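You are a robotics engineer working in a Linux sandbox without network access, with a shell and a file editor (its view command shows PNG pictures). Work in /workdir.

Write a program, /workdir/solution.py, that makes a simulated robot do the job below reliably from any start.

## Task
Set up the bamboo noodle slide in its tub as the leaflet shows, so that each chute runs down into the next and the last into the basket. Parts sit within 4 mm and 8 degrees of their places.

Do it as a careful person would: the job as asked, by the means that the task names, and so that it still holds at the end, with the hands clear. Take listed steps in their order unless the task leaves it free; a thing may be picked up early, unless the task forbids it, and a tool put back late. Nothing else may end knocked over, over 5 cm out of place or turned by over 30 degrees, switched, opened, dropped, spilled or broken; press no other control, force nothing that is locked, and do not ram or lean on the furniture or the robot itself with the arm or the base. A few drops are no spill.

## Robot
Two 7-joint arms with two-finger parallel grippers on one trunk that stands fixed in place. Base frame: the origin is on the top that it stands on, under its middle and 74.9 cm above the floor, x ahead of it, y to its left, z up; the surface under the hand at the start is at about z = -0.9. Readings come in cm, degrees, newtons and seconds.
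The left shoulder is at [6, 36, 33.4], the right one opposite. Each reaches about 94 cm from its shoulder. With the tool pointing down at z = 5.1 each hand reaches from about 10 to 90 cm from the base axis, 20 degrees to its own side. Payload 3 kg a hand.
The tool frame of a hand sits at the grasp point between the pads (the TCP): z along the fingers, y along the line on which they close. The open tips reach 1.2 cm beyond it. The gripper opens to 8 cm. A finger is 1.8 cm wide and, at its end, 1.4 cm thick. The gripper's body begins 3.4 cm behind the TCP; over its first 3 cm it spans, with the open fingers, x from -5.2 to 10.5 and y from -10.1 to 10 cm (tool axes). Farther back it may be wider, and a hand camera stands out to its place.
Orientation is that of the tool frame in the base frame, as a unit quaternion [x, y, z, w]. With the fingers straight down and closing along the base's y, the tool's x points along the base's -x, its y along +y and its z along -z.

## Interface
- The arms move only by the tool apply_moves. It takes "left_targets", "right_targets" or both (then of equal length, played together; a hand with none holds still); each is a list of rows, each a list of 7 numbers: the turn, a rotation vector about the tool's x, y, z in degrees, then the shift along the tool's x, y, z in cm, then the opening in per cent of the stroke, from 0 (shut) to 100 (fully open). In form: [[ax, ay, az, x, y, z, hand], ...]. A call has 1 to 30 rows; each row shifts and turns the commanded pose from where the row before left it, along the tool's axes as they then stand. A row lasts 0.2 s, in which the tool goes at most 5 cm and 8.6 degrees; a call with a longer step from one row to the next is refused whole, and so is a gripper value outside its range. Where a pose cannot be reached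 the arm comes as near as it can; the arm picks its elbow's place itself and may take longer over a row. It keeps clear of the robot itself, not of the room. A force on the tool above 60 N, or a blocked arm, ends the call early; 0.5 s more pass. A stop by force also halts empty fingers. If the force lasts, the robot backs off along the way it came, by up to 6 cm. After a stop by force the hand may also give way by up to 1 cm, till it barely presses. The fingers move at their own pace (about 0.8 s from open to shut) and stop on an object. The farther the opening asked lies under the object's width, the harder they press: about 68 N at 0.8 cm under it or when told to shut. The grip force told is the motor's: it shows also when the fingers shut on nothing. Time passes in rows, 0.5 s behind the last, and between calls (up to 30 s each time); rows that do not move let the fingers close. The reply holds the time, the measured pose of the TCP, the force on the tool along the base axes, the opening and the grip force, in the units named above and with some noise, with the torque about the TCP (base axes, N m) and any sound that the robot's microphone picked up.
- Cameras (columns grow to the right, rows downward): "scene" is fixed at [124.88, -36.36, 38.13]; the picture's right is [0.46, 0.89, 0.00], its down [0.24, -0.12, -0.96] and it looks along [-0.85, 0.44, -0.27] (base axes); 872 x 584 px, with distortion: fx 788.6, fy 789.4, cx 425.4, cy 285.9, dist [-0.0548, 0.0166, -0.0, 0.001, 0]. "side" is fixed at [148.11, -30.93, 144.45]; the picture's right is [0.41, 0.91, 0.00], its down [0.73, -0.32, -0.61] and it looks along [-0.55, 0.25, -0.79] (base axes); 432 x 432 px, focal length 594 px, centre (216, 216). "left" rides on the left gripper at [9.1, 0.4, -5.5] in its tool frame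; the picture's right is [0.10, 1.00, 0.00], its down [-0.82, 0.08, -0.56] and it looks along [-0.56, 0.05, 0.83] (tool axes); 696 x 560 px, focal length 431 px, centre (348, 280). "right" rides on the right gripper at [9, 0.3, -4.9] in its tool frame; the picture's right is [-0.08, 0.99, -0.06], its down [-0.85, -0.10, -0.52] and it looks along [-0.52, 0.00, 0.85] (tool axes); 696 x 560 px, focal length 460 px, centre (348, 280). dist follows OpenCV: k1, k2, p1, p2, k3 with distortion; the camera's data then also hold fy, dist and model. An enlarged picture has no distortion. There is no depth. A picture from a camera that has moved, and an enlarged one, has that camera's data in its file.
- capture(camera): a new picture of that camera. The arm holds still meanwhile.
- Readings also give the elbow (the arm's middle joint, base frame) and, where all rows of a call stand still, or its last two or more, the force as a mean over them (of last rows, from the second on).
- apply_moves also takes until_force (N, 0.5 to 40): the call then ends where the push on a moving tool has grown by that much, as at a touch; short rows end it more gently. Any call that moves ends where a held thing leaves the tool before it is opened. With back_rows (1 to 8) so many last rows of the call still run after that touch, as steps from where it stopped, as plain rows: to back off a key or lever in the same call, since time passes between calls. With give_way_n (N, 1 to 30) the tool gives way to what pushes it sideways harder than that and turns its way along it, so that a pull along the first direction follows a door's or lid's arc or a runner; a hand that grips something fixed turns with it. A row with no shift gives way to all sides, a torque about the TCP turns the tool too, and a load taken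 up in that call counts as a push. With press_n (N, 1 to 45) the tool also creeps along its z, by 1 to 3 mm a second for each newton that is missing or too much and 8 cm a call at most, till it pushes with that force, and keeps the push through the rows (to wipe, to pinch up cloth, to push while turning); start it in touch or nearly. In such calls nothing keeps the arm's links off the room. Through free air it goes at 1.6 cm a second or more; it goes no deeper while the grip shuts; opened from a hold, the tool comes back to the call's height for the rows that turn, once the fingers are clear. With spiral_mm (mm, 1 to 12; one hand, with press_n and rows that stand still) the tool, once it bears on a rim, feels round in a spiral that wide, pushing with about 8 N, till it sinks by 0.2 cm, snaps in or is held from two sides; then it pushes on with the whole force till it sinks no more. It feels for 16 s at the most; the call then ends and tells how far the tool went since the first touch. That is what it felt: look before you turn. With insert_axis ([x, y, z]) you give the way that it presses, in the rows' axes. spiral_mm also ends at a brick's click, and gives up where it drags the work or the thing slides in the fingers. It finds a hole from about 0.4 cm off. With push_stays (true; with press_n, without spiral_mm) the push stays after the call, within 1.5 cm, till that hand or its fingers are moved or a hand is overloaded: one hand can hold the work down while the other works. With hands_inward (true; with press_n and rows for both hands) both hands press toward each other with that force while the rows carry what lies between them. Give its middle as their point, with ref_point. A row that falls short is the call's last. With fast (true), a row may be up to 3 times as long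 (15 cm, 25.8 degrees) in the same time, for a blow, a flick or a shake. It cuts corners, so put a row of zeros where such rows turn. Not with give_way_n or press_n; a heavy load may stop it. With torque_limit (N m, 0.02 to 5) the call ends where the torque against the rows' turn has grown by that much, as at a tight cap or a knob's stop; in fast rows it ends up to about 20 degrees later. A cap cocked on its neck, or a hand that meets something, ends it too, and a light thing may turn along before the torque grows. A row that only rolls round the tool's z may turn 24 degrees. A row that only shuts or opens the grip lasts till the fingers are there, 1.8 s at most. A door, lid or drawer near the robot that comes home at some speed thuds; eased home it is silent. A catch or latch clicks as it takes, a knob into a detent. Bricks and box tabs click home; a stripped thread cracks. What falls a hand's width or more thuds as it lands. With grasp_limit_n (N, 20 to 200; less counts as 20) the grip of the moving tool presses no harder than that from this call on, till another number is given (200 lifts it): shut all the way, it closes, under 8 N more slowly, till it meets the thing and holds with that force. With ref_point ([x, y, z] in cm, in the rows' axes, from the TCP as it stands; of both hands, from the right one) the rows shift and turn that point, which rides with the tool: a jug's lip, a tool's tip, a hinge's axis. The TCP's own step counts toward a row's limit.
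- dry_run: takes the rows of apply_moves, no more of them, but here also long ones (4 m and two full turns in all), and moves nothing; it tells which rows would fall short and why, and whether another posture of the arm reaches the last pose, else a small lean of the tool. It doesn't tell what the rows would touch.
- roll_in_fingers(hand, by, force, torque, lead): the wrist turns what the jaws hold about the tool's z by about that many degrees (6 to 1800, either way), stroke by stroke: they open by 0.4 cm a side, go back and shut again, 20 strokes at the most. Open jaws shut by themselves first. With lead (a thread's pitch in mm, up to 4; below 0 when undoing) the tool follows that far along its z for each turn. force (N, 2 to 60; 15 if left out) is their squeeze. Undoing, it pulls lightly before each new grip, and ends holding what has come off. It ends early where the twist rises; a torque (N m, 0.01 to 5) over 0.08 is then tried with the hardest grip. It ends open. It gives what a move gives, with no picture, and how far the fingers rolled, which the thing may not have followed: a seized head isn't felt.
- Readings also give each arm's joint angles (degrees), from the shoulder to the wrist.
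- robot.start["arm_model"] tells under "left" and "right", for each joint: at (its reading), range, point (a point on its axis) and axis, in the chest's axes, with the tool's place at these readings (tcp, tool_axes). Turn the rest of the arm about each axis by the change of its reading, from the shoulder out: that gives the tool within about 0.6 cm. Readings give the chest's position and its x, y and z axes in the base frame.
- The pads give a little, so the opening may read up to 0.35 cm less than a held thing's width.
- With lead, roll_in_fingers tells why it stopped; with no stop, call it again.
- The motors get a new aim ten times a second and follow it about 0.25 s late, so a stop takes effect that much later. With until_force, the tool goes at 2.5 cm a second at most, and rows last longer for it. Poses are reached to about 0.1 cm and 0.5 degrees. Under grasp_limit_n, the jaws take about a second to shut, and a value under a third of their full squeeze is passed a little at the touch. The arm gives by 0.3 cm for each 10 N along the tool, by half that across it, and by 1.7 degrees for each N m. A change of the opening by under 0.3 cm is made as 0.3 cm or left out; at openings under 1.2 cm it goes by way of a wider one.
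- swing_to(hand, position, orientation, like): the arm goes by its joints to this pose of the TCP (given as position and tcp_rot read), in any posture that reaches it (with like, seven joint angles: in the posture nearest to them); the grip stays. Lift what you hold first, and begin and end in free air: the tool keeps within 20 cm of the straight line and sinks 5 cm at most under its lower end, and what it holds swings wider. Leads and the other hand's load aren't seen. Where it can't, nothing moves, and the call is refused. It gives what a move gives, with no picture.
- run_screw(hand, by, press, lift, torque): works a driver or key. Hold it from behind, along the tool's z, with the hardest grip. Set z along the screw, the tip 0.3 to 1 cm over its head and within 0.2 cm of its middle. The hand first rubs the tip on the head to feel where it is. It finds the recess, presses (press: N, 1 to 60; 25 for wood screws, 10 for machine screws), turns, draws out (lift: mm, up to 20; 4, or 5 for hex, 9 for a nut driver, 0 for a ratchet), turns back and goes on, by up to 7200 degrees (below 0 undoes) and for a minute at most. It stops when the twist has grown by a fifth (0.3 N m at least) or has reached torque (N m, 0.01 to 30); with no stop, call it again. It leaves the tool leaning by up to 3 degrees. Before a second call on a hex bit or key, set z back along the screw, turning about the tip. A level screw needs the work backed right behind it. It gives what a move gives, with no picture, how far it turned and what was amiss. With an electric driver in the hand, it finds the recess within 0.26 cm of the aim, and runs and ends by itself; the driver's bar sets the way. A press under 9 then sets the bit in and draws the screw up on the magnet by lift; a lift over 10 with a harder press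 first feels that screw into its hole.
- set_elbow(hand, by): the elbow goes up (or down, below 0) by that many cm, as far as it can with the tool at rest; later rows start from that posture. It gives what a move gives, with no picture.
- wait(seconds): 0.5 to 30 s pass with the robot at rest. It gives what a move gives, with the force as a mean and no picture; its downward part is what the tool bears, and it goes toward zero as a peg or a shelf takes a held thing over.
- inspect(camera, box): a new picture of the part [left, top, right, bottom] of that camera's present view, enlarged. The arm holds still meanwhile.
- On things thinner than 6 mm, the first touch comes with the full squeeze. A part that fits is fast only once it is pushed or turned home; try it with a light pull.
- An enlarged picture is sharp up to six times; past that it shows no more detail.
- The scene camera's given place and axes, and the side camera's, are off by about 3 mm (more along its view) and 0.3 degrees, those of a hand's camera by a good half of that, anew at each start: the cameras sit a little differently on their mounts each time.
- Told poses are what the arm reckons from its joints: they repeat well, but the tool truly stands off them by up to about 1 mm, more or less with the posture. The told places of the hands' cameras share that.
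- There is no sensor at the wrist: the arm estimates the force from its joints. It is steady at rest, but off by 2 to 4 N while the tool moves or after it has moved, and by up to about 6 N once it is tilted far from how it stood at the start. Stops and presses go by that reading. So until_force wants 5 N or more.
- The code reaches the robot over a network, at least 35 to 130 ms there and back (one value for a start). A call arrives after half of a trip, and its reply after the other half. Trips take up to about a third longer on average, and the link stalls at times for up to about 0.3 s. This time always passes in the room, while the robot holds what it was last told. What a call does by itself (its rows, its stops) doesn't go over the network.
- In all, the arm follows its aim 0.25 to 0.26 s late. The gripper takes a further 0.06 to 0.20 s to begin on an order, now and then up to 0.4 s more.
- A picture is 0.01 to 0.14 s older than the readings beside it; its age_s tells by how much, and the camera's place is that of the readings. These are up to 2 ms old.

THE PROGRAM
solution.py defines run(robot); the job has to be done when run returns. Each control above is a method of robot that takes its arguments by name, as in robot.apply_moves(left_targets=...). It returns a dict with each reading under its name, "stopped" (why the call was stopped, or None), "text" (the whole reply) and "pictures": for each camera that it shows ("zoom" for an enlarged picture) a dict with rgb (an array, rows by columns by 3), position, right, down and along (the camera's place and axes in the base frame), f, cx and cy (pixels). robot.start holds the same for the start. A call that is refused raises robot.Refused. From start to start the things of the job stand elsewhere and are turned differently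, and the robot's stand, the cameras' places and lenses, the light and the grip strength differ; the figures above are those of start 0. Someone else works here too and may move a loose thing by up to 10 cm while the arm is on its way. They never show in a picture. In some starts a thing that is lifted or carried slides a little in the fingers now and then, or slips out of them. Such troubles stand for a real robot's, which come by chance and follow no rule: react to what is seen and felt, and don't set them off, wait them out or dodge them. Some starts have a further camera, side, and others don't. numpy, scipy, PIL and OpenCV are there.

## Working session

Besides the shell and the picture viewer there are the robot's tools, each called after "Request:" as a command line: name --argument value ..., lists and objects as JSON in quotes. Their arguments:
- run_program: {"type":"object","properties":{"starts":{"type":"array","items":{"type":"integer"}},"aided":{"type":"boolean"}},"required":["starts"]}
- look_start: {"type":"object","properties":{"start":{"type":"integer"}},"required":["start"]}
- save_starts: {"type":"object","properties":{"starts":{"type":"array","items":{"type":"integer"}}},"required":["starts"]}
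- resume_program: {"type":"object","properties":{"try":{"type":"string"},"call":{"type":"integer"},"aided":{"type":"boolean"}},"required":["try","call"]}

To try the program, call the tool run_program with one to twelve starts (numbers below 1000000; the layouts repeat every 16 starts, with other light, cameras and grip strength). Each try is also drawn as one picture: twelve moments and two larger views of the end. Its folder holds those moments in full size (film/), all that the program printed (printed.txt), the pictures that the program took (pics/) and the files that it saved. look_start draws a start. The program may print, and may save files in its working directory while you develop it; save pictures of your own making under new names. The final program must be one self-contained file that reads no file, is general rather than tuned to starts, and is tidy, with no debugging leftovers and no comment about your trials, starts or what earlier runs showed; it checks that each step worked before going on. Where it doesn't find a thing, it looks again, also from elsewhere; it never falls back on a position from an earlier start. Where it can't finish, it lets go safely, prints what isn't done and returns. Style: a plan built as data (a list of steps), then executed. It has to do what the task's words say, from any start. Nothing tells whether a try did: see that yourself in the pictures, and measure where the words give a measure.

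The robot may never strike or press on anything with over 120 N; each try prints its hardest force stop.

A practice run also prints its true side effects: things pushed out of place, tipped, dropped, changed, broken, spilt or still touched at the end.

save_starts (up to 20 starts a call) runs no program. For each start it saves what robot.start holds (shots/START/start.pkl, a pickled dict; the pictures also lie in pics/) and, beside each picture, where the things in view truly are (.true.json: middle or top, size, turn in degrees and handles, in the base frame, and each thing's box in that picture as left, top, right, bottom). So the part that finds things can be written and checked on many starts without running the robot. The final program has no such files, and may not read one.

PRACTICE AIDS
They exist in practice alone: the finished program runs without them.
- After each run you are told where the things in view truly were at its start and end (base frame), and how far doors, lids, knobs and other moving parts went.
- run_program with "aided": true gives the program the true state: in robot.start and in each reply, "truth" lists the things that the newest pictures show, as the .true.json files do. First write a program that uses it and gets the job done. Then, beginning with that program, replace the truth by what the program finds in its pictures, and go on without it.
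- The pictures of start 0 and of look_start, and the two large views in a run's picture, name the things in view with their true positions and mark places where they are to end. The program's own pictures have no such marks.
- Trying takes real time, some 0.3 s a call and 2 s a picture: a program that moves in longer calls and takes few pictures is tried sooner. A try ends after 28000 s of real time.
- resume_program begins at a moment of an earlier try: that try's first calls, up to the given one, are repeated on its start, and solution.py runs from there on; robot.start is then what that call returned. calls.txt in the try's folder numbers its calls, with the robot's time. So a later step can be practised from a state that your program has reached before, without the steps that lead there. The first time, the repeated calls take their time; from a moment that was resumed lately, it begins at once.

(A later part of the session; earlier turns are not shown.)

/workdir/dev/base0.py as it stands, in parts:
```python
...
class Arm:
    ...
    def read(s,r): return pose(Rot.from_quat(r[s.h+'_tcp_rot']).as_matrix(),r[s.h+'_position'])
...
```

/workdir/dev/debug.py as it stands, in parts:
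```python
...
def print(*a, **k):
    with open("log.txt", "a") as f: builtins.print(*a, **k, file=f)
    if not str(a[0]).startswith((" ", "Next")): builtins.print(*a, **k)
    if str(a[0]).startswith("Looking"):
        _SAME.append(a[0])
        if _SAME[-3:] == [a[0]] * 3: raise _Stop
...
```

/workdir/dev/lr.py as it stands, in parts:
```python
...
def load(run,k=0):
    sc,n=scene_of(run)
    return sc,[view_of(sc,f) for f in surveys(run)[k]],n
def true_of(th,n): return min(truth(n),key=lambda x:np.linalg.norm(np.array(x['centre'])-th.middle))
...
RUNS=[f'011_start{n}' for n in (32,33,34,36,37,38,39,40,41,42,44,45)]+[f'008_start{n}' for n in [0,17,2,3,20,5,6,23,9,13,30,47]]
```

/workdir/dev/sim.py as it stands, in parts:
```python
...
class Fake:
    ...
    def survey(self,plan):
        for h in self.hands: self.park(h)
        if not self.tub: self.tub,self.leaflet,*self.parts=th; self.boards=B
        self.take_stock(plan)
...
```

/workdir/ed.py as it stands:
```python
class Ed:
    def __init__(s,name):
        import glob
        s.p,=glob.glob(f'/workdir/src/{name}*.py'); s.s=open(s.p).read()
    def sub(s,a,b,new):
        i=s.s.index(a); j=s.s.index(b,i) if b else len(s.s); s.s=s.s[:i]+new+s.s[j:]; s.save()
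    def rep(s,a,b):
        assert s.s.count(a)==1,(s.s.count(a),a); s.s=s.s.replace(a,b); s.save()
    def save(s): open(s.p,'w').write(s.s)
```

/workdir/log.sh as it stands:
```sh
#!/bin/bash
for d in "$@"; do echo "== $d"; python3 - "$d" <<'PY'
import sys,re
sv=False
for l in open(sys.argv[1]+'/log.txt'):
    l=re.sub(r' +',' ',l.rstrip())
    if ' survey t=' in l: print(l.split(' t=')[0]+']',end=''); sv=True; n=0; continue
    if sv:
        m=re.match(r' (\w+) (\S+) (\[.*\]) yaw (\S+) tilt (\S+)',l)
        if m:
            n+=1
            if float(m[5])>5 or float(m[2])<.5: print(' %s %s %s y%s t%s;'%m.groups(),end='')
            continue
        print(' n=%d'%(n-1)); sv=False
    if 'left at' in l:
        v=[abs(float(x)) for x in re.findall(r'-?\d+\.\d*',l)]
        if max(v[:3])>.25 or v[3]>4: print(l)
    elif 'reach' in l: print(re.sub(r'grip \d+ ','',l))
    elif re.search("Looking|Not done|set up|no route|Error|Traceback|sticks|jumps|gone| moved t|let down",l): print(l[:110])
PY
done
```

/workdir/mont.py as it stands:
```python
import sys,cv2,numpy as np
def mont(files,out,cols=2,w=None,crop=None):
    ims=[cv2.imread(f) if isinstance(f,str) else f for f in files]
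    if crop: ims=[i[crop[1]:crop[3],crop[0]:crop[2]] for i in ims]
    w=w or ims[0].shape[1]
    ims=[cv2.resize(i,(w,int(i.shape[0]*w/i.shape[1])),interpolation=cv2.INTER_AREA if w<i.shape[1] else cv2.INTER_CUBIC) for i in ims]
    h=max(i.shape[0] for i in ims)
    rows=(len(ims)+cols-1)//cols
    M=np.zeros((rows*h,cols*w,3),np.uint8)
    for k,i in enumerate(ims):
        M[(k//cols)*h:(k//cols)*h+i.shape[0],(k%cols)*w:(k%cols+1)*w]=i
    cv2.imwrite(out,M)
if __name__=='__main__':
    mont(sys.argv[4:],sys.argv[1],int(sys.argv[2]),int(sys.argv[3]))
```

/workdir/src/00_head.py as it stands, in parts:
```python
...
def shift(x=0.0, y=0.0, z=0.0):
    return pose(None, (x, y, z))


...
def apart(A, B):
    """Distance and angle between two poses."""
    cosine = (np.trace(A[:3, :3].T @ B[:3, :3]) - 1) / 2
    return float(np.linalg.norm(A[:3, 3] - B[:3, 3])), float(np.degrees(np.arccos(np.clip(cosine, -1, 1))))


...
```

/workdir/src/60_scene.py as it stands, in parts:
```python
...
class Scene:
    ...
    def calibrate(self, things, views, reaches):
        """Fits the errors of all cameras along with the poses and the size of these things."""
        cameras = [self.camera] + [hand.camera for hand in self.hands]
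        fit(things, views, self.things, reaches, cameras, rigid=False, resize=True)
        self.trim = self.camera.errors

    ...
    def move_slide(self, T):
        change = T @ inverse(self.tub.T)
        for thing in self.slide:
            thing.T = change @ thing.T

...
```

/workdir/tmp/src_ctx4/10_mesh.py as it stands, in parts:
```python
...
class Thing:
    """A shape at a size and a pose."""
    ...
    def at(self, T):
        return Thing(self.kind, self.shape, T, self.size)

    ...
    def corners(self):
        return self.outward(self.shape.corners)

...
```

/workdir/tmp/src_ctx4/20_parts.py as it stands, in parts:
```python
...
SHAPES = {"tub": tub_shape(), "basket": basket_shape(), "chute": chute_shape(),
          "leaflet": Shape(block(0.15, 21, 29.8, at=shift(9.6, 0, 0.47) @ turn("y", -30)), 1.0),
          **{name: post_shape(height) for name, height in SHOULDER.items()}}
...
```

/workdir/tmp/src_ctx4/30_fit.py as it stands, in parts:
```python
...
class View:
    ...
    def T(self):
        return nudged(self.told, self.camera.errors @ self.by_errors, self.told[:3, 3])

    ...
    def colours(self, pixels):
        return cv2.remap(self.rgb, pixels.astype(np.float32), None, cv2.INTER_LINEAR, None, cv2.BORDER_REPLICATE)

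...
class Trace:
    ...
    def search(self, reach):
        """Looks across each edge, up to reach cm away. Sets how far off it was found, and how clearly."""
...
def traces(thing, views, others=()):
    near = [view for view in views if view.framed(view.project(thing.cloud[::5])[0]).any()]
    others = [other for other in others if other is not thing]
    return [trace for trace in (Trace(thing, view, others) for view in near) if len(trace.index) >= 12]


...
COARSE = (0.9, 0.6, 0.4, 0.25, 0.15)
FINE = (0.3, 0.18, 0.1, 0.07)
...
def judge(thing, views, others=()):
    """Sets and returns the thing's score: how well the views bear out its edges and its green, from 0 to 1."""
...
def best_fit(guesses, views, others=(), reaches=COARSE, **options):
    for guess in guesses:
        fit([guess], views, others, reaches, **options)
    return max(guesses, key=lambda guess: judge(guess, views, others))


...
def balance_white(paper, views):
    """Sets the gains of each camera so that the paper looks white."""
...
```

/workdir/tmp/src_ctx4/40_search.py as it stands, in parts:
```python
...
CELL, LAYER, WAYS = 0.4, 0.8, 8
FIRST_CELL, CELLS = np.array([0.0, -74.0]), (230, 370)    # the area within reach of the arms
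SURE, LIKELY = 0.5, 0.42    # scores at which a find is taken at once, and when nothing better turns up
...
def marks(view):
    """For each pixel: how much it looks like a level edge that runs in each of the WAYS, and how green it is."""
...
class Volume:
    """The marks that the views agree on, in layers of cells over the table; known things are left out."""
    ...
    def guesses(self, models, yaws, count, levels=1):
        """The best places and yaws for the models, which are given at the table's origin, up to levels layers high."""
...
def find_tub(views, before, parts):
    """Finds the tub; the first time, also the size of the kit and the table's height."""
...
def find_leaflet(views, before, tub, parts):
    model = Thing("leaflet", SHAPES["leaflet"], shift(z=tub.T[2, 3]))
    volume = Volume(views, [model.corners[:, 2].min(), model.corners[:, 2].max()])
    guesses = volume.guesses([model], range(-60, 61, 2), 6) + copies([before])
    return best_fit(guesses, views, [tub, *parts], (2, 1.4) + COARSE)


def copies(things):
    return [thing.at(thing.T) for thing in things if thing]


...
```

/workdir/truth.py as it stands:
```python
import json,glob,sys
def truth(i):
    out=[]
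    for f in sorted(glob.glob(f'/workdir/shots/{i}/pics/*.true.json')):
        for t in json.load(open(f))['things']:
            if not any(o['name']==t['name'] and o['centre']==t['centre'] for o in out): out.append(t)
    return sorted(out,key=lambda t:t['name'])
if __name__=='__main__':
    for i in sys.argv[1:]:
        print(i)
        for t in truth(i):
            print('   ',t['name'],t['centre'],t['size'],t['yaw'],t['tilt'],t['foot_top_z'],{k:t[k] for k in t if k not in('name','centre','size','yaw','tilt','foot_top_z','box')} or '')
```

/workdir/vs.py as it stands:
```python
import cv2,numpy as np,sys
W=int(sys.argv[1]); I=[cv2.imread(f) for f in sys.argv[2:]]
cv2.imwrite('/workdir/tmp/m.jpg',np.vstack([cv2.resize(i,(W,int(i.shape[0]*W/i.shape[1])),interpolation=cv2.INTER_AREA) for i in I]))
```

View /workdir/tmp/m.jpg

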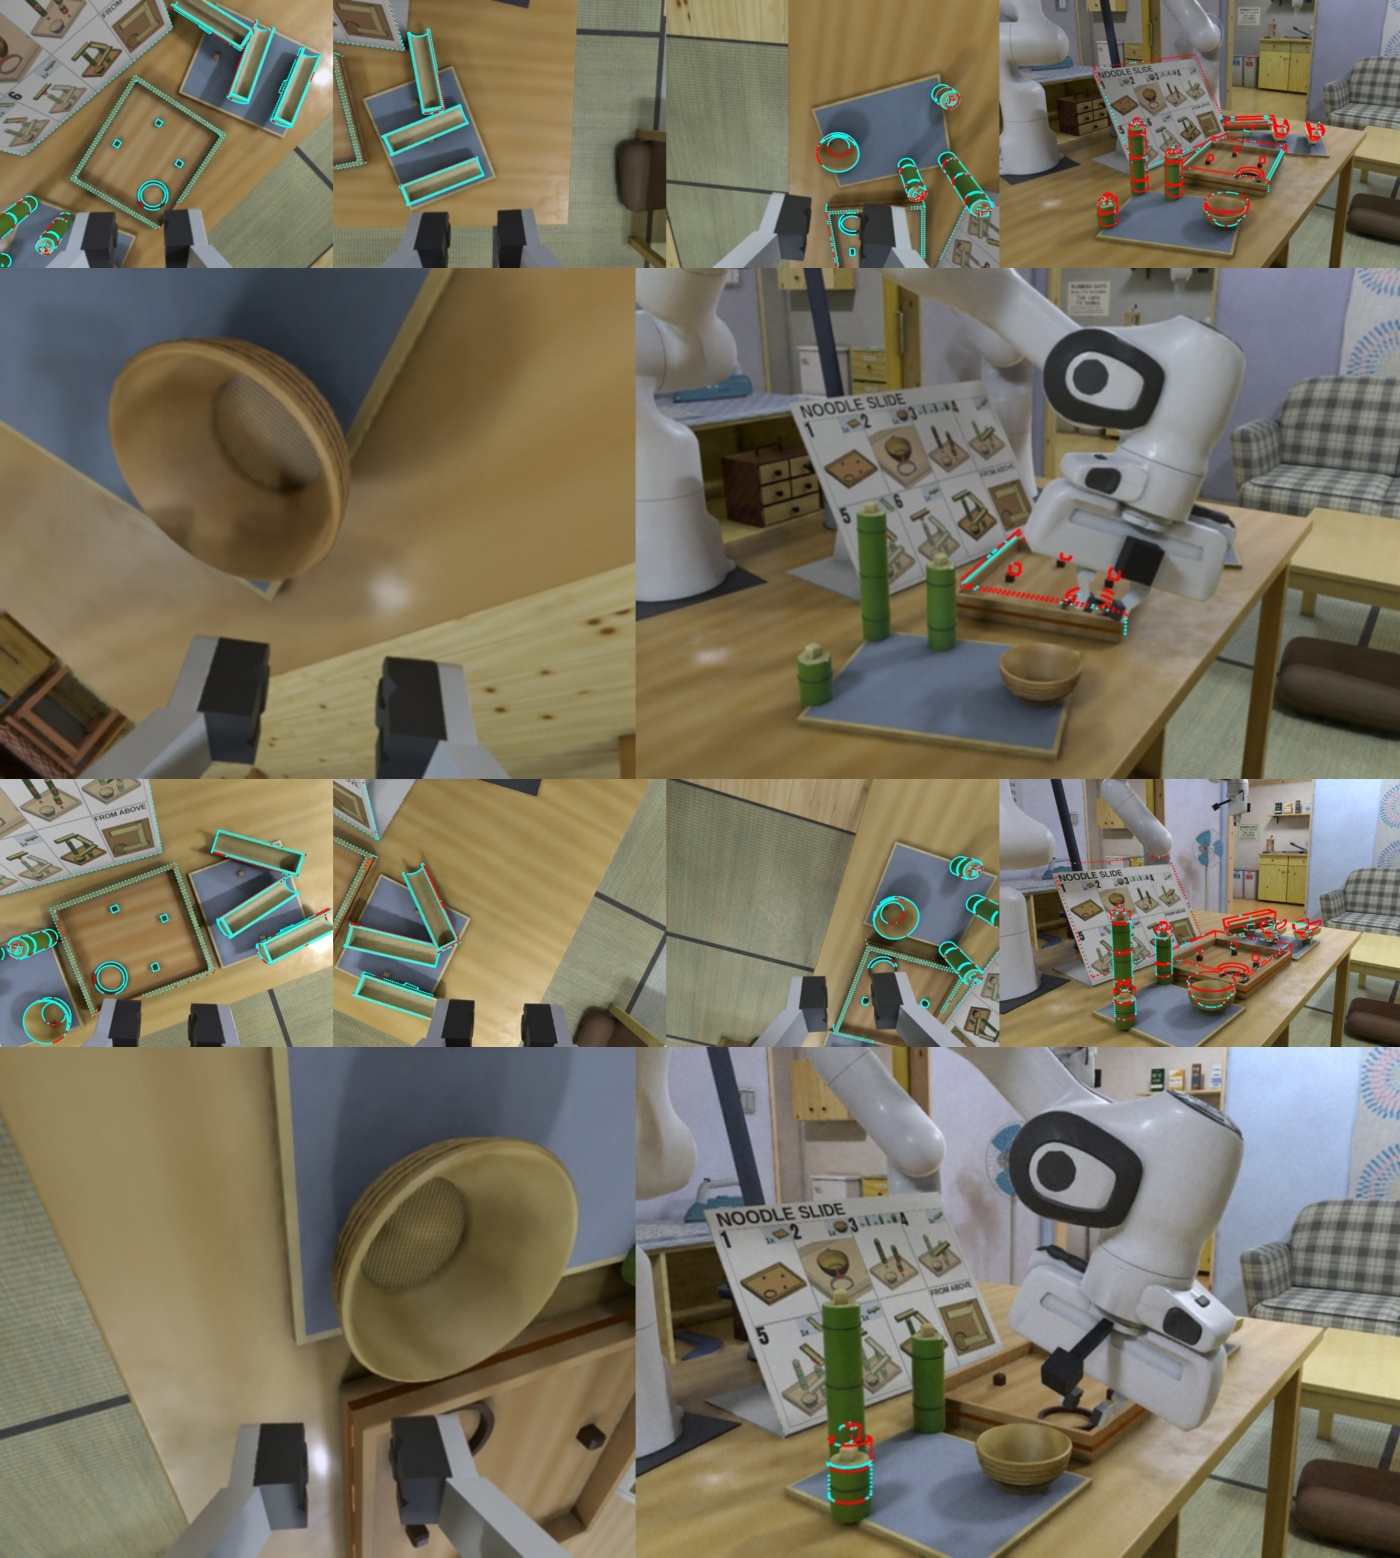

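Request:
save_starts --starts '[43,48,49,50,51,52,53,54,55,56,57,58,61,62]'

```text
shots/43: start.pkl, pics/000_scene.true.json, pics/000_right.true.json, pics/000_left.true.json, pics/000_side.true.json
shots/48: start.pkl, pics/000_scene.true.json, pics/000_right.true.json, pics/000_left.true.json, pics/000_side.true.json
shots/49: start.pkl, pics/000_scene.true.json, pics/000_right.true.json, pics/000_left.true.json, pics/000_side.true.json
shots/50: start.pkl, pics/000_scene.true.json, pics/000_right.true.json, pics/000_left.true.json, pics/000_side.true.json
shots/51: start.pkl, pics/000_scene.true.json, pics/000_right.true.json, pics/000_left.true.json, pics/000_side.true.json
shots/52: start.pkl, pics/000_scene.true.json, pics/000_right.true.json, pics/000_left.true.json, pics/000_side.true.json
shots/53: start.pkl, pics/000_scene.true.json, pics/000_right.true.json, pics/000_left.true.json, pics/000_side.true.json
shots/54: start.pkl, pics/000_scene.true.json, pics/000_right.true.json, pics/000_left.true.json, pics/000_side.true.json
shots/55: start.pkl, pics/000_scene.true.json, pics/000_right.true.json, pics/000_left.true.json, pics/000_side.true.json
shots/56: start.pkl, pics/000_scene.true.json, pics/000_right.true.json, pics/000_left.true.json, pics/000_side.true.json
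shots/57: start.pkl, pics/000_scene.true.json, pics/000_right.true.json, pics/000_left.true.json, pics/000_side.true.json
shots/58: start.pkl, pics/000_scene.true.json, pics/000_right.true.json, pics/000_left.true.json, pics/000_side.true.json
shots/61: start.pkl, pics/000_scene.true.json, pics/000_right.true.json, pics/000_left.true.json, pics/000_side.true.json
shots/62: start.pkl, pics/000_scene.true.json, pics/000_right.true.json, pics/000_left.true.json, pics/000_side.true.json
```

```bash
cd /workdir && sed -n '1,/^class Trace/p' src/30_fit.py; cat dev/t_resurvey.py; ls -d runs/*/ | tr '\n' ' '; df -h /workdir | tail -1
```

```text
# ---------------------------------------------------------------- pictures and edge fitting

def camera_pose(picture):
    u, _, vt = np.linalg.svd(np.array([picture["right"], picture["down"], picture["along"]]).T)
    return pose(u @ vt, picture["position"])


class Camera:
    """What is learnt about a camera: how far it is off its told pose, and the gains that make white white."""

    # The usual errors: the turn (radians) and the shift of its mount, and the turns of the joints that carry it.
    SPREAD = np.array([0.004] * 3 + [0.22] * 3 + [0.0025] * 7)

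    def __init__(self, name):
        self.name, self.errors, self.gains = name, np.zeros(13), np.ones(3, np.float32)


class View:
    """One picture, with the things that block it and the way that each joint moves its camera."""

    def __init__(self, picture, camera, blinds=(), by_joints=np.zeros((7, 6))):
        self.camera, self.blinds, self.told = camera, list(blinds), camera_pose(picture)
        self.by_errors = np.r_[np.kron(np.eye(2), self.told[:3, :3].T), by_joints]
        self.f, self.centre = picture["f"], np.array([picture["cx"], picture["cy"]]) - 0.5
        self.rgb = cv2.GaussianBlur(np.asarray(picture["rgb"], np.float32), (0, 0), 0.8) * camera.gains
        self.extent = np.array(self.rgb.shape[1::-1])

    @property
    def T(self):
        return nudged(self.told, self.camera.errors @ self.by_errors, self.told[:3, 3])

    def project(self, points):
        local = carry(inverse(self.T), points)
        depth = np.maximum(local[..., 2], 0.1)
        return local[..., :2] / depth[..., None] * self.f + self.centre, depth

    def framed(self, pixels, margin=3):
        return np.all((pixels >= margin) & (pixels <= self.extent - 1 - margin), -1)

    def sees(self, points, others=()):
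        seen = self.framed(self.project(points)[0])
        for other in [*self.blinds, *others]:
            if seen.any():
                seen[seen] = ~other.hides(self.T[:3, 3], points[seen])
        return seen

    def colours(self, pixels):
        return cv2.remap(self.rgb, pixels.astype(np.float32), None, cv2.INTER_LINEAR, None, cv2.BORDER_REPLICATE)

    def skin(self, thing, others=()):
        """The colours that the picture shows on the thing, and the paints that are due there."""
        points, paints = thing.shape.skin(thing.inward(self.T[:3, 3]))
        points = thing.outward(points)
        seen = self.sees(points, others)
        u, v = self.project(points[seen])[0].round().astype(int).T
        return self.rgb[v, u], paints[seen]


def greenness(rgb):
    return np.log((rgb[..., 1] + 10) / (np.maximum(rgb[..., 0], rgb[..., 2]) + 10))


def is_green(rgb):
    return np.clip((greenness(rgb) - 0.03) / 0.08, 0, 1)


CONTRAST = np.array([[0.33, 0.34, 0.33], [-1.6, 1.6, 0.0], [0.5, 0.5, -1.0]], np.float32).T
FAINT_EDGE = 0.022


class Trace:
"""replays all surveys of a run through the detector"""
exec(open('/workdir/dev/lr.py').read())
for run in sys.argv[1:]:
    sc,n=scene_of(run); S=surveys(run)
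    for k,fs in enumerate(S):
        if len(fs)<11 or k>6: continue
        t=time.time(); views=[view_of(sc,f) for f in fs]; close,far=views[:-1],views[-1:]
        if abs(close[0].told[:3,3]-pic(S[0][0])['position']).max()>2: continue
        ok=sc.find_fixtures(close,far)
        sc.parts=find_parts(close,far,sc.tub,sc.leaflet,[],[])
        if k==0: sc.calibrate([sc.tub]+sc.parts,views,COARSE[1:]+FINE)
        def rev(p):
            if p.kind!='chute': return ''
            o=[x for x in sc.things if x is not p]; g=p.at(p.T@PIPE@turn('z',180)@inverse(PIPE)); refit(g,views,o)
            m=lambda g:sum(np.sum(t.hits()-.4) for t in traces(g,views,o))
            return ' (%.0f/%.0f)'%(m(p),m(g))
        print(n,k,ok,'%.0fs'%(time.time()-t),'leaf %.2f'%sc.leaflet.score,' | '.join('%s %.2f%s%s'%(p.kind[:3],p.score,' tilt %.0f'%p.tilt if p.tilt>3 else '',rev(p)) for p in sc.parts),flush=True)
runs/002_start13/ runs/004_start16/ runs/005_start14/ runs/006_start15/ runs/007_start31/ runs/008_start0/ runs/008_start13/ runs/008_start17/ runs/008_start2/ runs/008_start20/ runs/008_start23/ runs/008_start3/ runs/008_start30/ runs/008_start47/ runs/008_start5/ runs/008_start6/ runs/008_start9/ runs/009_start3/ runs/010_start32/ runs/010_start35/ runs/010_start38/ runs/010_start45/ runs/010_start46/ runs/010_start63/ runs/011_start32/ runs/011_start33/ runs/011_start34/ runs/011_start36/ runs/011_start37/ runs/011_start38/ runs/011_start39/ runs/011_start40/ runs/011_start41/ runs/011_start42/ runs/011_start44/ runs/011_start45/ runs/013_start33/ runs/013_start36/ runs/013_start39/ runs/013_start40/ runs/013_start42/ runs/013_start45/ runs/014_start39/ runs/015_start33/ runs/015_start39/ runs/015_start40/ runs/015_start43/ runs/015_start48/ runs/015_start50/ runs/016_start40/ runs/017_start39/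 runs/017_start49/ runs/017_start51/ runs/017_start52/ runs/017_start53/ runs/017_start54/ runs/017_start55/ runs/017_start56/ runs/017_start57/ runs/017_start58/ runs/017_start61/ runs/017_start62/ /dev/vda        252G  7.9G   74G  10% /
```

```bash
cd /workdir && cat > dev/t_aim.py <<'EOF'
exec(open('/workdir/dev/lr.py').read())
R=[f'017_start{n}' for n in (56,57,49,51,52,53,54,55,58,61,62)]+[f'015_start{n}' for n in (43,48,50)]+RUNS
for run in R[int(sys.argv[1])::2]:
    sc,views,n=load(run); close,far=views[:-1],views[-1:]
    tub=find_tub(close,None,[]); sc.calibrate([tub],close,COARSE+FINE); leaf=find_leaflet(close,None,tub,[])
    out=f'{n} tub {judge(tub,close):.2f} leaf {leaf.score:.2f}'
    A=np.linspace(-2,2,25); M={}
    t=time.time()
    for th in (tub,leaf):
        found=traces(th,far,[tub,leaf]); M[th]=np.zeros((25,25))
        for i,j in np.ndindex(25,25):
            sc.camera.errors=np.r_[np.radians([A[i],A[j]]),np.zeros(11)]
            M[th][i,j]=sum(np.sum(t.search(.3).clear*np.exp(-(t.off/.25)**2)) for t in found)
    for m in (M[tub],M[tub]+M[leaf]):
        m=m-np.median(m); i,j=np.unravel_index(m.argmax(),m.shape); b=m.max(); m[max(i-2,0):i+3,max(j-2,0):j+3]=0
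        out+=f' | {A[i]:.2f} {A[j]:.2f} 2nd {m.max()/b:.2f}'
    print(out,'%.0fs'%(time.time()-t),flush=True)
EOF
export OMP_NUM_THREADS=1 OPENBLAS_NUM_THREADS=1; (timeout 560 python3 dev/t_aim.py 0 > tmp/a.txt 2>&1 & timeout 560 python3 dev/t_aim.py 1 > tmp/b.txt 2>&1; wait); cat tmp/a.txt tmp/b.txt
```

```text
56 tub 0.83 leaf 0.78 | 0.50 0.00 2nd 0.42 | 0.50 0.00 2nd 0.40 2s
49 tub 0.87 leaf 0.29 | 0.33 0.33 2nd 0.78 | 1.17 -0.17 2nd 0.85 1s
52 tub 0.88 leaf 0.78 | 0.17 0.33 2nd 0.36 | 0.17 0.33 2nd 0.38 2s
54 tub 0.86 leaf 0.77 | 0.17 0.00 2nd 0.36 | 0.17 0.00 2nd 0.34 2s
58 tub 0.89 leaf 0.72 | -0.17 0.00 2nd 0.39 | -0.17 0.17 2nd 0.47 2s
62 tub 0.88 leaf 0.76 | 0.00 0.17 2nd 0.56 | 0.17 0.00 2nd 0.48 2s
48 tub 0.90 leaf 0.82 | 0.00 0.00 2nd 0.43 | -0.17 0.00 2nd 0.36 2s
32 tub 0.86 leaf 0.80 | 0.00 0.17 2nd 0.32 | 0.00 0.17 2nd 0.34 2s
34 tub 0.86 leaf 0.29 | -0.17 0.00 2nd 0.33 | -0.17 0.00 2nd 0.50 1s
37 tub 0.85 leaf 0.81 | 0.00 0.00 2nd 0.47 | 0.00 0.00 2nd 0.58 1s
39 tub 0.86 leaf 0.80 | 0.00 -0.17 2nd 0.36 | 0.00 -0.17 2nd 0.38 1s
41 tub 0.87 leaf 0.78 | 0.00 0.00 2nd 0.31 | 0.00 0.00 2nd 0.35 1s
44 tub 0.86 leaf 0.32 | 0.00 -0.17 2nd 0.60 | 0.00 -0.17 2nd 0.56 1s
0 tub 0.88 leaf 0.78 | 0.00 0.00 2nd 0.48 | 0.00 0.00 2nd 0.43 1s
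2 tub 0.89 leaf 0.81 | 0.17 0.17 2nd 0.58 | 0.17 0.17 2nd 0.56 1s
20 tub 0.86 leaf 0.82 | 0.33 0.00 2nd 0.37 | 0.33 0.00 2nd 0.40 1s
6 tub 0.85 leaf 0.77 | 0.00 -0.17 2nd 0.46 | 0.00 -0.17 2nd 0.40 1s
9 tub 0.88 leaf 0.83 | 0.33 0.17 2nd 0.66 | 0.33 0.17 2nd 0.56 1s
30 tub 0.89 leaf 0.82 | 0.00 0.17 2nd 0.37 | 0.00 0.17 2nd 0.33 1s
57 tub 0.86 leaf 0.66 | 0.83 -0.17 2nd 0.41 | 0.83 -0.17 2nd 0.40 2s
51 tub 0.87 leaf 0.74 | -0.33 -0.33 2nd 0.49 | -0.33 -0.33 2nd 0.40 2s
53 tub 0.87 leaf 0.82 | 0.17 0.17 2nd 0.47 | 0.17 0.17 2nd 0.44 2s
55 tub 0.83 leaf 0.78 | 0.33 0.17 2nd 0.50 | 0.33 0.17 2nd 0.47 2s
61 tub 0.87 leaf 0.76 | 0.17 0.33 2nd 0.51 | 0.00 0.33 2nd 0.46 2s
43 tub 0.90 leaf 0.78 | 0.00 0.00 2nd 0.32 | 0.00 0.00 2nd 0.36 2s
/workdir/dev/t_aim.py:16: RuntimeWarning: invalid value encountered in scalar divide
  out+=f' | {A[i]:.2f} {A[j]:.2f} 2nd {m.max()/b:.2f}'
50 tub 0.89 leaf 0.35 | -2.00 -2.00 2nd nan | 1.83 -2.00 2nd 0.90 1s
33 tub 0.83 leaf 0.32 | -0.17 0.17 2nd 0.46 | -0.17 0.17 2nd 0.51 2s
36 tub 0.88 leaf 0.74 | -0.17 -0.17 2nd 0.57 | -0.17 -0.17 2nd 0.45 1s
38 tub 0.83 leaf 0.32 | -0.17 -0.33 2nd 0.43 | -0.17 -0.33 2nd 0.60 1s
40 tub 0.89 leaf 0.74 | 0.17 0.33 2nd 0.38 | 0.17 0.33 2nd 0.36 1s
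42 tub 0.90 leaf 0.35 | -2.00 -2.00 2nd nan | 1.67 1.00 2nd 0.79 0s
45 tub 0.89 leaf 0.76 | -0.17 0.00 2nd 0.56 | -0.17 0.00 2nd 0.48 1s
17 tub 0.84 leaf 0.76 | 0.17 0.00 2nd 0.50 | 0.17 0.00 2nd 0.40 1s
3 tub 0.86 leaf 0.81 | 0.33 0.17 2nd 0.39 | 0.33 0.17 2nd 0.47 1s
5 tub 0.86 leaf 0.29 | -0.33 -0.17 2nd 0.54 | -0.33 -0.17 2nd 0.47 1s
23 tub 0.86 leaf 0.52 | 0.17 -0.17 2nd 0.67 | 0.00 -0.17 2nd 0.76 2s
13 tub 0.88 leaf 0.84 | 0.00 0.00 2nd 0.46 | 0.00 0.00 2nd 0.48 1s
47 tub 0.87 leaf 0.85 | -0.33 0.00 2nd 0.50 | -0.33 0.00 2nd 0.47 1s
```

```bash
cd /workdir && cat > dev/t_leaf.py <<'EOF'
exec(open('/workdir/dev/lr.py').read())
R=['017_start49','011_start34','011_start44','015_start50','011_start33','011_start38','011_start42','008_start5','008_start23','017_start57']
for run in R[int(sys.argv[1])::2]:
    sc,views,n=load(run); close,far=views[:-1],views[-1:]
    tub=find_tub(close,None,[]); sc.calibrate([tub],views,COARSE+FINE); leaf=find_leaflet(views,None,tub,[])
    print(n,'leaf %.2f'%leaf.score,leaf.middle,'shares',[round(float(t.share),2) for t in traces(leaf,close)])
    model = Thing("leaflet", SHAPES["leaflet"], shift(z=tub.T[2, 3]))
    for V in (close,views):
        G=Volume(V, [model.corners[:, 2].min(), model.corners[:, 2].max()]).guesses([model], range(-60, 61, 2), 6)
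        print('    ',[tuple(np.round(apart(g.T,leaf.T),0).tolist()) for g in G])
EOF
export OMP_NUM_THREADS=1 OPENBLAS_NUM_THREADS=1; (timeout 560 python3 dev/t_leaf.py 0 > tmp/a.txt 2>&1 & timeout 560 python3 dev/t_leaf.py 1 > tmp/b.txt 2>&1; wait); cat tmp/a.txt tmp/b.txt
```

```text
49 leaf 0.78 [24.8   4.01 13.32] shares [0.28, 0.34, 0.28, 0.16, 0.3, 0.19, 0.38, 0.28, 0.24, 0.09, 0.19, 0.22]
     [(46.0, 4.0), (44.0, 4.0), (50.0, 4.0), (43.0, 4.0), (53.0, 4.0), (58.0, 2.0)]
     [(2.0, 0.0), (1.0, 0.0), (5.0, 0.0), (6.0, 0.0), (9.0, 0.0), (4.0, 2.0)]
44 leaf 0.77 [22.68  7.19 12.82] shares [0.32, 0.3, 0.26, 0.14, 0.23, 0.24, 0.37, 0.34, 0.26, 0.12, 0.32, 0.23]
     [(54.0, 4.0), (50.0, 4.0), (46.0, 4.0), (40.0, 4.0), (41.0, 4.0), (1.0, 0.0)]
     [(83.0, 8.0), (81.0, 8.0), (78.0, 8.0), (76.0, 8.0), (0.0, 0.0), (73.0, 8.0)]
33 leaf 0.68 [24.75  4.06 13.37] shares [0.24, 0.32, 0.26, 0.24, 0.29, 0.27, 0.41, 0.3, 0.26, 0.06, 0.24, 0.21]
     [(54.0, 4.0), (59.0, 4.0), (48.0, 2.0), (49.0, 4.0), (50.0, 2.0), (46.0, 2.0)]
     [(1.0, 0.0), (5.0, 0.0), (3.0, 0.0), (8.0, 0.0), (42.0, 32.0), (46.0, 32.0)]
42 leaf 0.75 [25.3   5.83 12.88] shares [0.24, 0.3, 0.26, 0.15, 0.27, 0.15, 0.47, 0.33, 0.26, 0.12, 0.26, 0.36]
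     [(43.0, 0.0), (46.0, 0.0), (48.0, 0.0), (43.0, 2.0), (42.0, 0.0), (42.0, 2.0)]
     [(0.0, 0.0), (4.0, 0.0), (43.0, 32.0), (37.0, 32.0), (46.0, 0.0), (5.0, 0.0)]
23 leaf 0.77 [22.33  8.17 12.77] shares [0.23, 0.31, 0.27, 0.23, 0.17, 0.28, 0.41, 0.31, 0.25, 0.13, 0.11, 0.22]
     [(46.0, 3.0), (45.0, 3.0), (48.0, 3.0), (52.0, 3.0), (50.0, 3.0), (5.0, 1.0)]
     [(4.0, 1.0), (10.0, 1.0), (1.0, 1.0), (15.0, 1.0), (4.0, 1.0), (7.0, 3.0)]
34 leaf 0.75 [26.32  7.23 13.29] shares [0.3, 0.37, 0.32, 0.2, 0.37, 0.28, 0.46, 0.34, 0.27, 0.07, 0.25, 0.22]
     [(40.0, 1.0), (41.0, 1.0), (40.0, 1.0), (41.0, 1.0), (42.0, 1.0), (55.0, 1.0)]
     [(1.0, 1.0), (26.0, 57.0), (57.0, 1.0), (42.0, 1.0), (4.0, 1.0), (41.0, 1.0)]
50 leaf 0.71 [26.35  7.24 13.21] shares [0.29, 0.32, 0.27, 0.16, 0.3, 0.36, 0.46, 0.34, 0.28, 0.08, 0.27, 0.16]
     [(44.0, 1.0), (41.0, 1.0), (46.0, 1.0), (49.0, 1.0), (40.0, 1.0), (40.0, 1.0)]
     [(0.0, 1.0), (4.0, 1.0), (4.0, 1.0), (8.0, 1.0), (8.0, 1.0), (3.0, 5.0)]
38 leaf 0.80 [21.44  5.91 12.59] shares [0.34, 0.32, 0.28, 0.16, 0.25, 0.3, 0.26, 0.29, 0.23, 0.07, 0.28, 0.12]
     [(46.0, 1.0), (45.0, 1.0), (45.0, 1.0), (45.0, 1.0), (47.0, 3.0), (47.0, 1.0)]
     [(1.0, 1.0), (5.0, 1.0), (3.0, 1.0), (7.0, 1.0), (5.0, 1.0), (10.0, 1.0)]
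5 leaf 0.72 [21.75  6.95 12.73] shares [0.29, 0.29, 0.25, 0.29, 0.15, 0.26, 0.27, 0.26, 0.22, 0.11, 0.22]
     [(48.0, 3.0), (46.0, 3.0), (55.0, 3.0), (43.0, 3.0), (42.0, 5.0), (53.0, 3.0)]
     [(0.0, 1.0), (7.0, 1.0), (4.0, 1.0), (13.0, 1.0), (5.0, 1.0), (17.0, 1.0)]
57 leaf 0.34 [ 79.71 -36.05  12.7 ] shares [0.2, 0.42, 0.24]
     [(65.0, 22.0), (66.0, 22.0), (65.0, 22.0), (68.0, 22.0), (64.0, 22.0), (68.0, 16.0)]
     [(0.0, 0.0), (5.0, 0.0), (65.0, 34.0), (11.0, 0.0), (70.0, 30.0), (16.0, 0.0)]
```

```bash
cd /workdir && cat > tmp/e3.py <<'EOF'
import sys; sys.path.insert(0,'/workdir')
from ed import Ed
e=Ed('40')
e.sub('''def find_leaflet(''','''def copies(''','''def find_leaflet(views, before, tub, parts):
    """Finds the leaflet by its level edges. The table's edge looks like them, so the back half gets its own search."""
    model = Thing("leaflet", SHAPES["leaflet"], shift(z=tub.T[2, 3]))
    volume = Volume(views, [model.corners[:, 2].min(), model.corners[:, 2].max()], [tub])
    guesses = volume.guesses([model], range(-60, 61, 2), 3) + copies([before])
    volume.marks[:, :, int((tub.T[0, 3] - FIRST_CELL[0]) / CELL):] = 0
    guesses += volume.guesses([model], range(-60, 61, 2), 6)
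    return best_fit(guesses, views, [tub, *parts], (2, 1.4) + COARSE)


''')
e=Ed('60')
e.sub('''    def find_fixtures(''','''        self.move_slide(tub.T)''','''    def aim_scene_camera(self, things, far):
        """Finds which way the scene camera points, since that can be farther off than a fit reaches."""
        def match(errors):
            self.camera.errors = errors
            return sum(np.sum(trace.search(0.3).clear * np.exp(-(trace.off / 0.25) ** 2)) for trace in found)

        found = [trace for thing in things for trace in traces(thing, far, things)]
        turns = itertools.product(np.radians(np.linspace(-1.8, 1.8, 29)), repeat=2)
        self.camera.errors = max((np.r_[tilt, pan, np.zeros(11)] for tilt, pan in turns), key=match)

    def find_fixtures(self, close, far):
        """Finds the tub and the leaflet. The first time, they serve to calibrate the cameras and their colours."""
        tub = find_tub(close, self.tub, self.parts)
        if not self.tub:
            self.calibrate([tub], close, COARSE + FINE)
        leaflet = find_leaflet(close, self.leaflet, tub, self.parts)
        if min(judge(tub, close, self.parts), leaflet.score) < LIKELY:
            return False
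        if not self.tub:
            self.aim_scene_camera([tub, leaflet], far)
            self.calibrate([tub], close + far, FINE)
            balance_white(leaflet, close + far)
            self.tub = tub
''')
e.rep('''                    self.calibrate([self.tub, *self.parts], close + far, COARSE[1:] + FINE)''','''                    self.aim_scene_camera(self.things, far)
                    self.calibrate([self.tub, *self.parts], close + far, COARSE[1:] + FINE)''')
EOF
python3 tmp/e3.py; cat > dev/t_first.py <<'EOF'
"""replays the first survey of runs"""
exec(open('/workdir/dev/lr.py').read())
R=sys.argv[2:] or [f'017_start{n}' for n in (56,57,49,51,52,53,54,55,58,61,62)]+[f'015_start{n}' for n in (43,48,50)]+RUNS
for run in R[int(sys.argv[1])::2]:
    sc,views,n=load(run); close,far=views[:-1],views[-1:]; t=time.time()
    sc.park=lambda h:None; todo=[close,[]]; sc.look_around=lambda p:todo.pop(0); sc.far_views=lambda *a:far
    try: sc.survey([])
    except Trouble as e: print(n,e); continue
    S=[judge(p,views,sc.things) for p in sc.parts]; F=[judge(p.at(p.T),far,[o for o in sc.things if o is not p]) for p in sc.things]
    E=[np.linalg.norm(p.middle-true_of(p,n)['centre']) for p in [sc.tub]+sc.parts]
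    print(n,len(sc.parts),'' if todo else 'OUTSKIRTS','leaf %.2f'%sc.leaflet.score,'min %.2f %s'%(min(S),sc.parts[np.argmin(S)].kind),'far',' '.join('%.0f'%(100*f) for f in F),'err %.2f'%max(e for e in E if e<3),np.degrees(sc.camera.errors[:3]),sc.camera.errors[3:6],'%.0fs'%(time.time()-t),flush=True)
EOF
export OMP_NUM_THREADS=1 OPENBLAS_NUM_THREADS=1; (timeout 1500 python3 dev/t_first.py 0 > tmp/a.txt 2>&1 & timeout 1500 python3 dev/t_first.py 1 > tmp/b.txt 2>&1; wait); cat tmp/a.txt tmp/b.txt
```

```text
Still running in the background as job /tmp/bash_jobs.1000/9ea04e14fd0f (pid 6364).
```

```bash
cd /workdir && ./log.sh runs/017_start39 | tail -9 | cut -c1-190; tail -14 runs/017_start39/log.txt | cut -c1-170; ./log.sh runs/017_start55 runs/017_start58 runs/017_start62 | cut -c1-170
```

```text
 [27 survey] chute 0.64 [35.28 27.74 1.42] y88.3 t76.4; n=7
 drag reach left [35.2 27.7 1.4] cost 0 by [-0.1 15. 0. ] lean 32
Looking again: the left hand fell short of its aim.
 [29 survey] chute 0.71 [34.63 28.22 1.41] y85.6 t76.1; n=7
 drag reach left [34.6 28.2 1.4] cost 0 by [ 0.6 15. -0. ] lean 32
Looking again: the left hand fell short of its aim.
 [31 survey] chute 0.70 [34.22 28.64 1.4 ] y87.5 t76.3; n=7
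 drag reach left [34.2 28.6 1.4] cost 0 by [ 2.7 14.8 0. ] lean 32
Looking again: the left hand fell short of its aim.
      [31 survey t=1087 cpu=371] tub 0.86 [50.81 14.02  1.  ] yaw 74.0 tilt 0.0
         leaflet 0.75 [22.3   8.23 12.82] yaw -2.8 tilt 0.0
         chute 0.80 [50.8  22.16 14.94] yaw -16.5 tilt 0.1
         chute 0.60 [58.51 14.23  8.84] yaw -106.2 tilt 0.1
         short 0.98 [58.4  14.12  3.88] yaw 76.0 tilt 0.1
         medium 0.79 [50.89 22.13  6.95] yaw -102.7 tilt 0.0
         tall 1.01 [42.86 14.63  9.92] yaw -15.5 tilt 0.1
         basket 0.75 [54.61  4.73  2.68] yaw -120.3 tilt 0.2
         chute 0.70 [34.22 28.64  1.4 ] yaw 87.5 tilt 76.3
Next: chute onto the tall post, running into the middle chute.
      [32 close t=1122 cpu=385] chute 0.74 [34.19 28.62  1.42] yaw 87.5 tilt 75.7 | tub 0.86 [50.81 14.02  1.  ] yaw 74.0 tilt 0.0
      unmoved tub 0.81      unmoved leaflet 0.84      unmoved chute 0.77      unmoved chute 0.44      unmoved short 0.75      unmoved tall 0.99      unmoved basket 0.76  
   drag reach left [34.2 28.6  1.4] cost 0 by [ 2.7 14.8  0. ] lean 32
Looking again: the left hand fell short of its aim.
== runs/017_start55
 [1 survey] n=7
 reach right basket [57.7 -9.4 2.2] cost 3.6 [-0. -4.3 3.4] lean 20 open 2.2
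 reach left tall [45.3 -6. 9.5] cost 3.3 [-0. 0. 16.1] lean 0 open 6.1
Looking again: TEST DROP in row 15.
 [7 survey] tall 0.97 [55.51 15.42 2.5 ] y-61.4 t89.7; n=7
 reach left tall [55.5 15.4 2.5] cost 13.6 [-0.7 -0.2 15.7] lean 15 open 6.1 STOPOVER
Looking again: there is no free way for the tall post.
The tall post is let down where it is: there is no free way for the tall post.
 [9 survey] tall 0.94 [55.62 15.41 2.53] y-61.3 t89.7; n=7
 reach right tall [55.6 15.4 2.5] cost 6.2 [-0.2 -0.1 7.7] lean 0 open 4.7 STOPOVER
 left at [ 0.06 -0.22 0.02] deg 8.7
 reach right tall [ 63.4 -14.6 2.1] cost 8.3 [-0.2 -0. 15.7] lean 15 open 6.1 STOPOVER
 left at [-0.08 -0.16 0.02] deg 6.5
 reach left tall [45.8 -9.5 2.2] cost 9.0 [-0.3 -0. 15.9] lean 35 open 6.1
 reach left medium [ 41.3 -18.4 6.5] cost 3.3 [-0. 0. 10.1] lean 0 open 6.1
 reach right short [ 49.6 -24.1 3.5] cost 4.1 [ 0. -0. 4.] lean 0 open 6.1
Looking again: the short post is not where it should be.
 [27 survey] n=7
 reach right short [ 59. -21.3 3.5] cost 4.0 [ 0. -0. 4.] lean 1 open 6.1
 reach left chute [64.8 36.9 3.4] cost 3.9 [-2. 0. 4.4] lean 8 open 6.6
 reach left chute [52.2 41.3 3.3] cost 3.7 [-1. 0. 4.3] lean 8 open 6.6
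Looking again: TEST DROP in row 22.
 [37 survey] chute 0.65 [62.22 44.9 2.22] y-122.6 t75.4; n=7
 reach left chute [40.4 43.3 2.5] cost 4.3 [ 2. -0. 3.8] lean 8 open 6.6
 reach left chute [62.2 44.9 2.2] cost 10.9 [-8.3 0. 5.5] lean 41 open 2.0 STOPOVER
Looking again: TEST DROP in row 26.
 [43 survey] [44 survey] chute 0.44 [18.01 16.67 7.66] y-85.4 t72.2; n=7
Looking again: its part is out of sight or out of reach.
 [45 survey] [46 survey] chute 0.46 [19.79 10.46 6.56] y-84.1 t72.7; n=7
Looking again: its part is out of sight or out of reach.
 [47 survey] [48 survey] chute 0.50 [18.88 14.46 8.03] y-86.9 t71.4; n=7
Looking again: its part is out of sight or out of reach.
== runs/017_start58
 [1 survey] n=7
 reach right basket [ 55.9 -26.7 2.4] cost 3.2 [ 4. -1. 3.3] lean 20 open 2.2
Looking again: TEST DROP in row 11.
 [3 survey] basket 0.51 [ 54.77 -12.19 -0.76] y-91.8 t170.2; n=7
Looking again: its part is out of sight or out of reach.
 [4 survey] basket 0.52 [ 54.78 -12.17 -0.71] y-97.1 t170.1; n=7
Looking again: its part is out of sight or out of reach.
 [5 survey] basket 0.53 [ 54.78 -12.18 -0.72] y-98.0 t169.9; n=7
Looking again: its part is out of sight or out of reach.
== runs/017_start62
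 [1 survey] chute 0.60 [36.57 31.89 1.73] y100.3 t75.7; n=7
 reach right basket [ 57.4 -20.1 2.6] cost 3.3 [3.8 2.1 3.4] lean 20 open 2.2
Looking again: TEST DROP in row 3.
 [3 survey] chute 0.61 [36.56 31.89 1.73] y100.3 t75.5; n=7
 reach right basket [ 57.8 -20. 2.6] cost 3.3 [3.8 2.1 3.4] lean 20 open 2.2
 reach right tall [ 47.9 -32.6 9.9] cost 3.3 [-0. -0. 16.2] lean 0 open 6.2
Looking again: TEST DROP in row 26.
 [9 survey] chute 0.61 [36.56 31.88 1.74] y100.3 t75.7; n=7
 reach right tall [ 54.1 -28. 9.9] cost 3.0 [-0. -0. 16.2] lean 0 open 6.2
 reach left medium [ 43.5 -23.3 6.8] cost 3.3 [-0. -0. 10.1] lean 0 open 6.2
Looking again: TEST DROP in row 6.
 [15 survey] chute 0.61 [36.57 31.89 1.74] y100.3 t75.6; n=7
 reach left medium [ 44.5 -19.6 6.8] cost 3.3 [ 0. -0. 10.1] lean 0 open 6.2
 reach right short [ 61.4 -38.6 3.8] cost 3.7 [-0. -0. 4.] lean 0 open 6.2
Looking again: stopped in row 8 (right hand): the held thing left the tool; the commanded pose is now the meas
 [21 survey] chute 0.61 [36.57 31.89 1.75] y100.2 t75.6; n=7
 reach right short [ 62.9 -33.7 3.8] cost 3.7 [ 0. -0. 4.] lean 0 open 6.2
 reach left chute [63.4 35.3 3.6] cost 4.0 [-1. 0. 4.3] lean 8 open 6.6
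 reach left chute [53.6 33.6 3.6] cost 3.3 [ 2. -0. 3.9] lean 8 open 6.6
Looking again: stopped in row 10 (left hand): the held thing left the tool; the commanded pose is now the meas
 [31 survey] chute 0.61 [36.56 31.88 1.75] y100.3 t75.7; chute 0.72 [50.71 28.52 2.56] y97.4 t75.9; n=7
 reach left chute [36.6 31.9 1.8] cost 8.4 [ 0. -0.8 0.3] lean 14 open 4.3 STOPOVER
 left at [-0.43 0.84 -2.19] deg 29.6
 reach left chute [50.7 28.5 2.6] cost 8.9 [ 0. -1.3 0.3] lean 14 open 4.3 STOPOVER
 reach left chute [53.9 25.8 2.6] cost 7.1 [ 0. -0.8 0.3] lean 14 open 4.3 STOPOVER
Looking again: stopped in row 7 (left hand): the held thing left the tool; the commanded pose is now the measu
 [41 survey] chute 0.73 [ 52.72 -26.43 2.5 ] y72.9 t75.6; chute 0.74 [53.04 20.42 1.93] y-167.3 t167.1; n=7
 reach left chute [53. 20.4 1.9] cost 7.1 [ 0. 0.3 -0. ] lean 40 open 4.3 STOPOVER
Looking again: there is no free way for the chute.
The chute is let down where it is: there is no free way for the chute.
 [44 survey] chute 0.73 [ 52.72 -26.42 2.5 ] y72.9 t75.5; chute 0.75 [51.33 24.7 2.59] y-15.9 t75.6; n=7
 reach left chute [51.3 24.7 2.6] cost 9.7 [0. 0.6 0. ] lean 34 open 4.3 STOPOVER
 left at [ 0.1 0.6 -2.13] deg 29.7
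 drag reach left [52.8 25.7 2.5] cost 0 by [-13.5 -6.4 -0. ] lean 0
 reach left chute [39.4 20.1 2.1] cost 10.9 [0. 0.8 0.3] lean 22 open 4.3 STOPOVER
 left at [ 0.46 0.08 -2.11] deg 29.9
 reach left chute [51.5 25.3 2.6] cost 9.6 [0. 0.6 0. ] lean 34 open 4.3 STOPOVER
 left at [ 0.17 0.41 -2.15] deg 29.6
 drag reach left [53. 25.6 2.5] cost 0 by [-13.5 -6.6 0. ] lean 0
 reach left chute [39.6 19.9 2.1] cost 9.1 [0. 0.8 0.3] lean 22 open 4.3 STOPOVER
Looking again: stopped in row 5 (left hand): the held thing left the tool; the commanded pose is now the measu
 [62 survey] chute 0.71 [ 52.72 -26.42 2.5 ] y72.9 t75.6; chute 0.77 [39.45 21.21 2.14] y13.0 t69.0; n=7
 reach right chute [39.4 21.2 2.1] cost 9.7 [0. 0.8 0.3] lean 22 open 4.3 STOPOVER
 left at [ 0.59 0.04 -2.13] deg 31.0
 reach left chute [51.6 25.3 2.6] cost 9.8 [0. 0.6 0. ] lean 34 open 4.3 STOPOVER
 left at [ 0.16 0.39 -2.13] deg 29.5
 drag reach left [53. 25.5 2.5] cost 0 by [ 8.6 2.6 -0. ] lean 0
 reach right chute [ 52.7 -26.4 2.5] cost 10.0 [-8.4 0. 5.6] lean 41 open 2.0 STOPOVER
Looking again: stopped in row 21 (right hand): the held thing left the tool; the commanded pose is now the mea
 [74 survey] chute 0.72 [61.37 28.35 2.56] y18.2 t75.7; chute 0.74 [ 57.67 -52.47 1.74] y24.2 t75.9; n=7
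 reach left chute [61.4 28.4 2.6] cost 10.4 [0. 0.8 0.3] lean 14 open 4.3 STOPOVER
Looking again: the left hand fell short of its aim.
Not done: chute onto the medium post, running into the low chute; chute onto the tall post, running into the m
```

```bash
cd /workdir && python3 vs.py 1100 runs/017_start39/d028_close.jpg runs/017_start58/d003_survey.jpg runs/017_start55/d042_close.jpg; tail -12 runs/017_start62/log.txt | cut -c1-200; grep -B4 "TEST DROP in row 26" runs/017_start55/log.txt | cut -c1-200
```

```text
   at [-0.35  0.03  1.8 ] deg 0.8
      settle [ 0.37 -0.04  0.4 ]
      settle [ 0.15 -0.02  0.24]
      settle [0.05 0.03 0.04]
   touched [0.03 0.   0.01] [-1.3, 0.6, 3.9]
      [77 close t=2194 cpu=548] chute 0.78 [ 51.99 -23.78   2.51] yaw 141.9 tilt 75.9 | tub 0.88 [50.25  1.29  1.35] yaw 82.7 tilt 0.0
      in hand moved [0.01 0.03 0.  ] [-0.1 -0.1  0.1]
   at [ 0.06 -0.01  0.  ] deg 0.4
      [78 close t=2198 cpu=550] chute 0.79 [ 51.98 -23.75   2.52] yaw 141.9 tilt 75.7 | tub 0.88 [50.25  1.29  1.35] yaw 82.7 tilt 0.0
   left at [0.05 0.02 0.  ] deg 0.5
Looking again: the left hand fell short of its aim.
Not done: chute onto the medium post, running into the low chute; chute onto the tall post, running into the middle chute
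      settle [0.12 0.02 0.03]
      settle [ 0.01 -0.02  0.04]
   gripped 0.42 0.4 miss [-0.    0.05  0.04]
   carry strain 5.7 rows 61 top 33
Looking again: TEST DROP in row 26.
```

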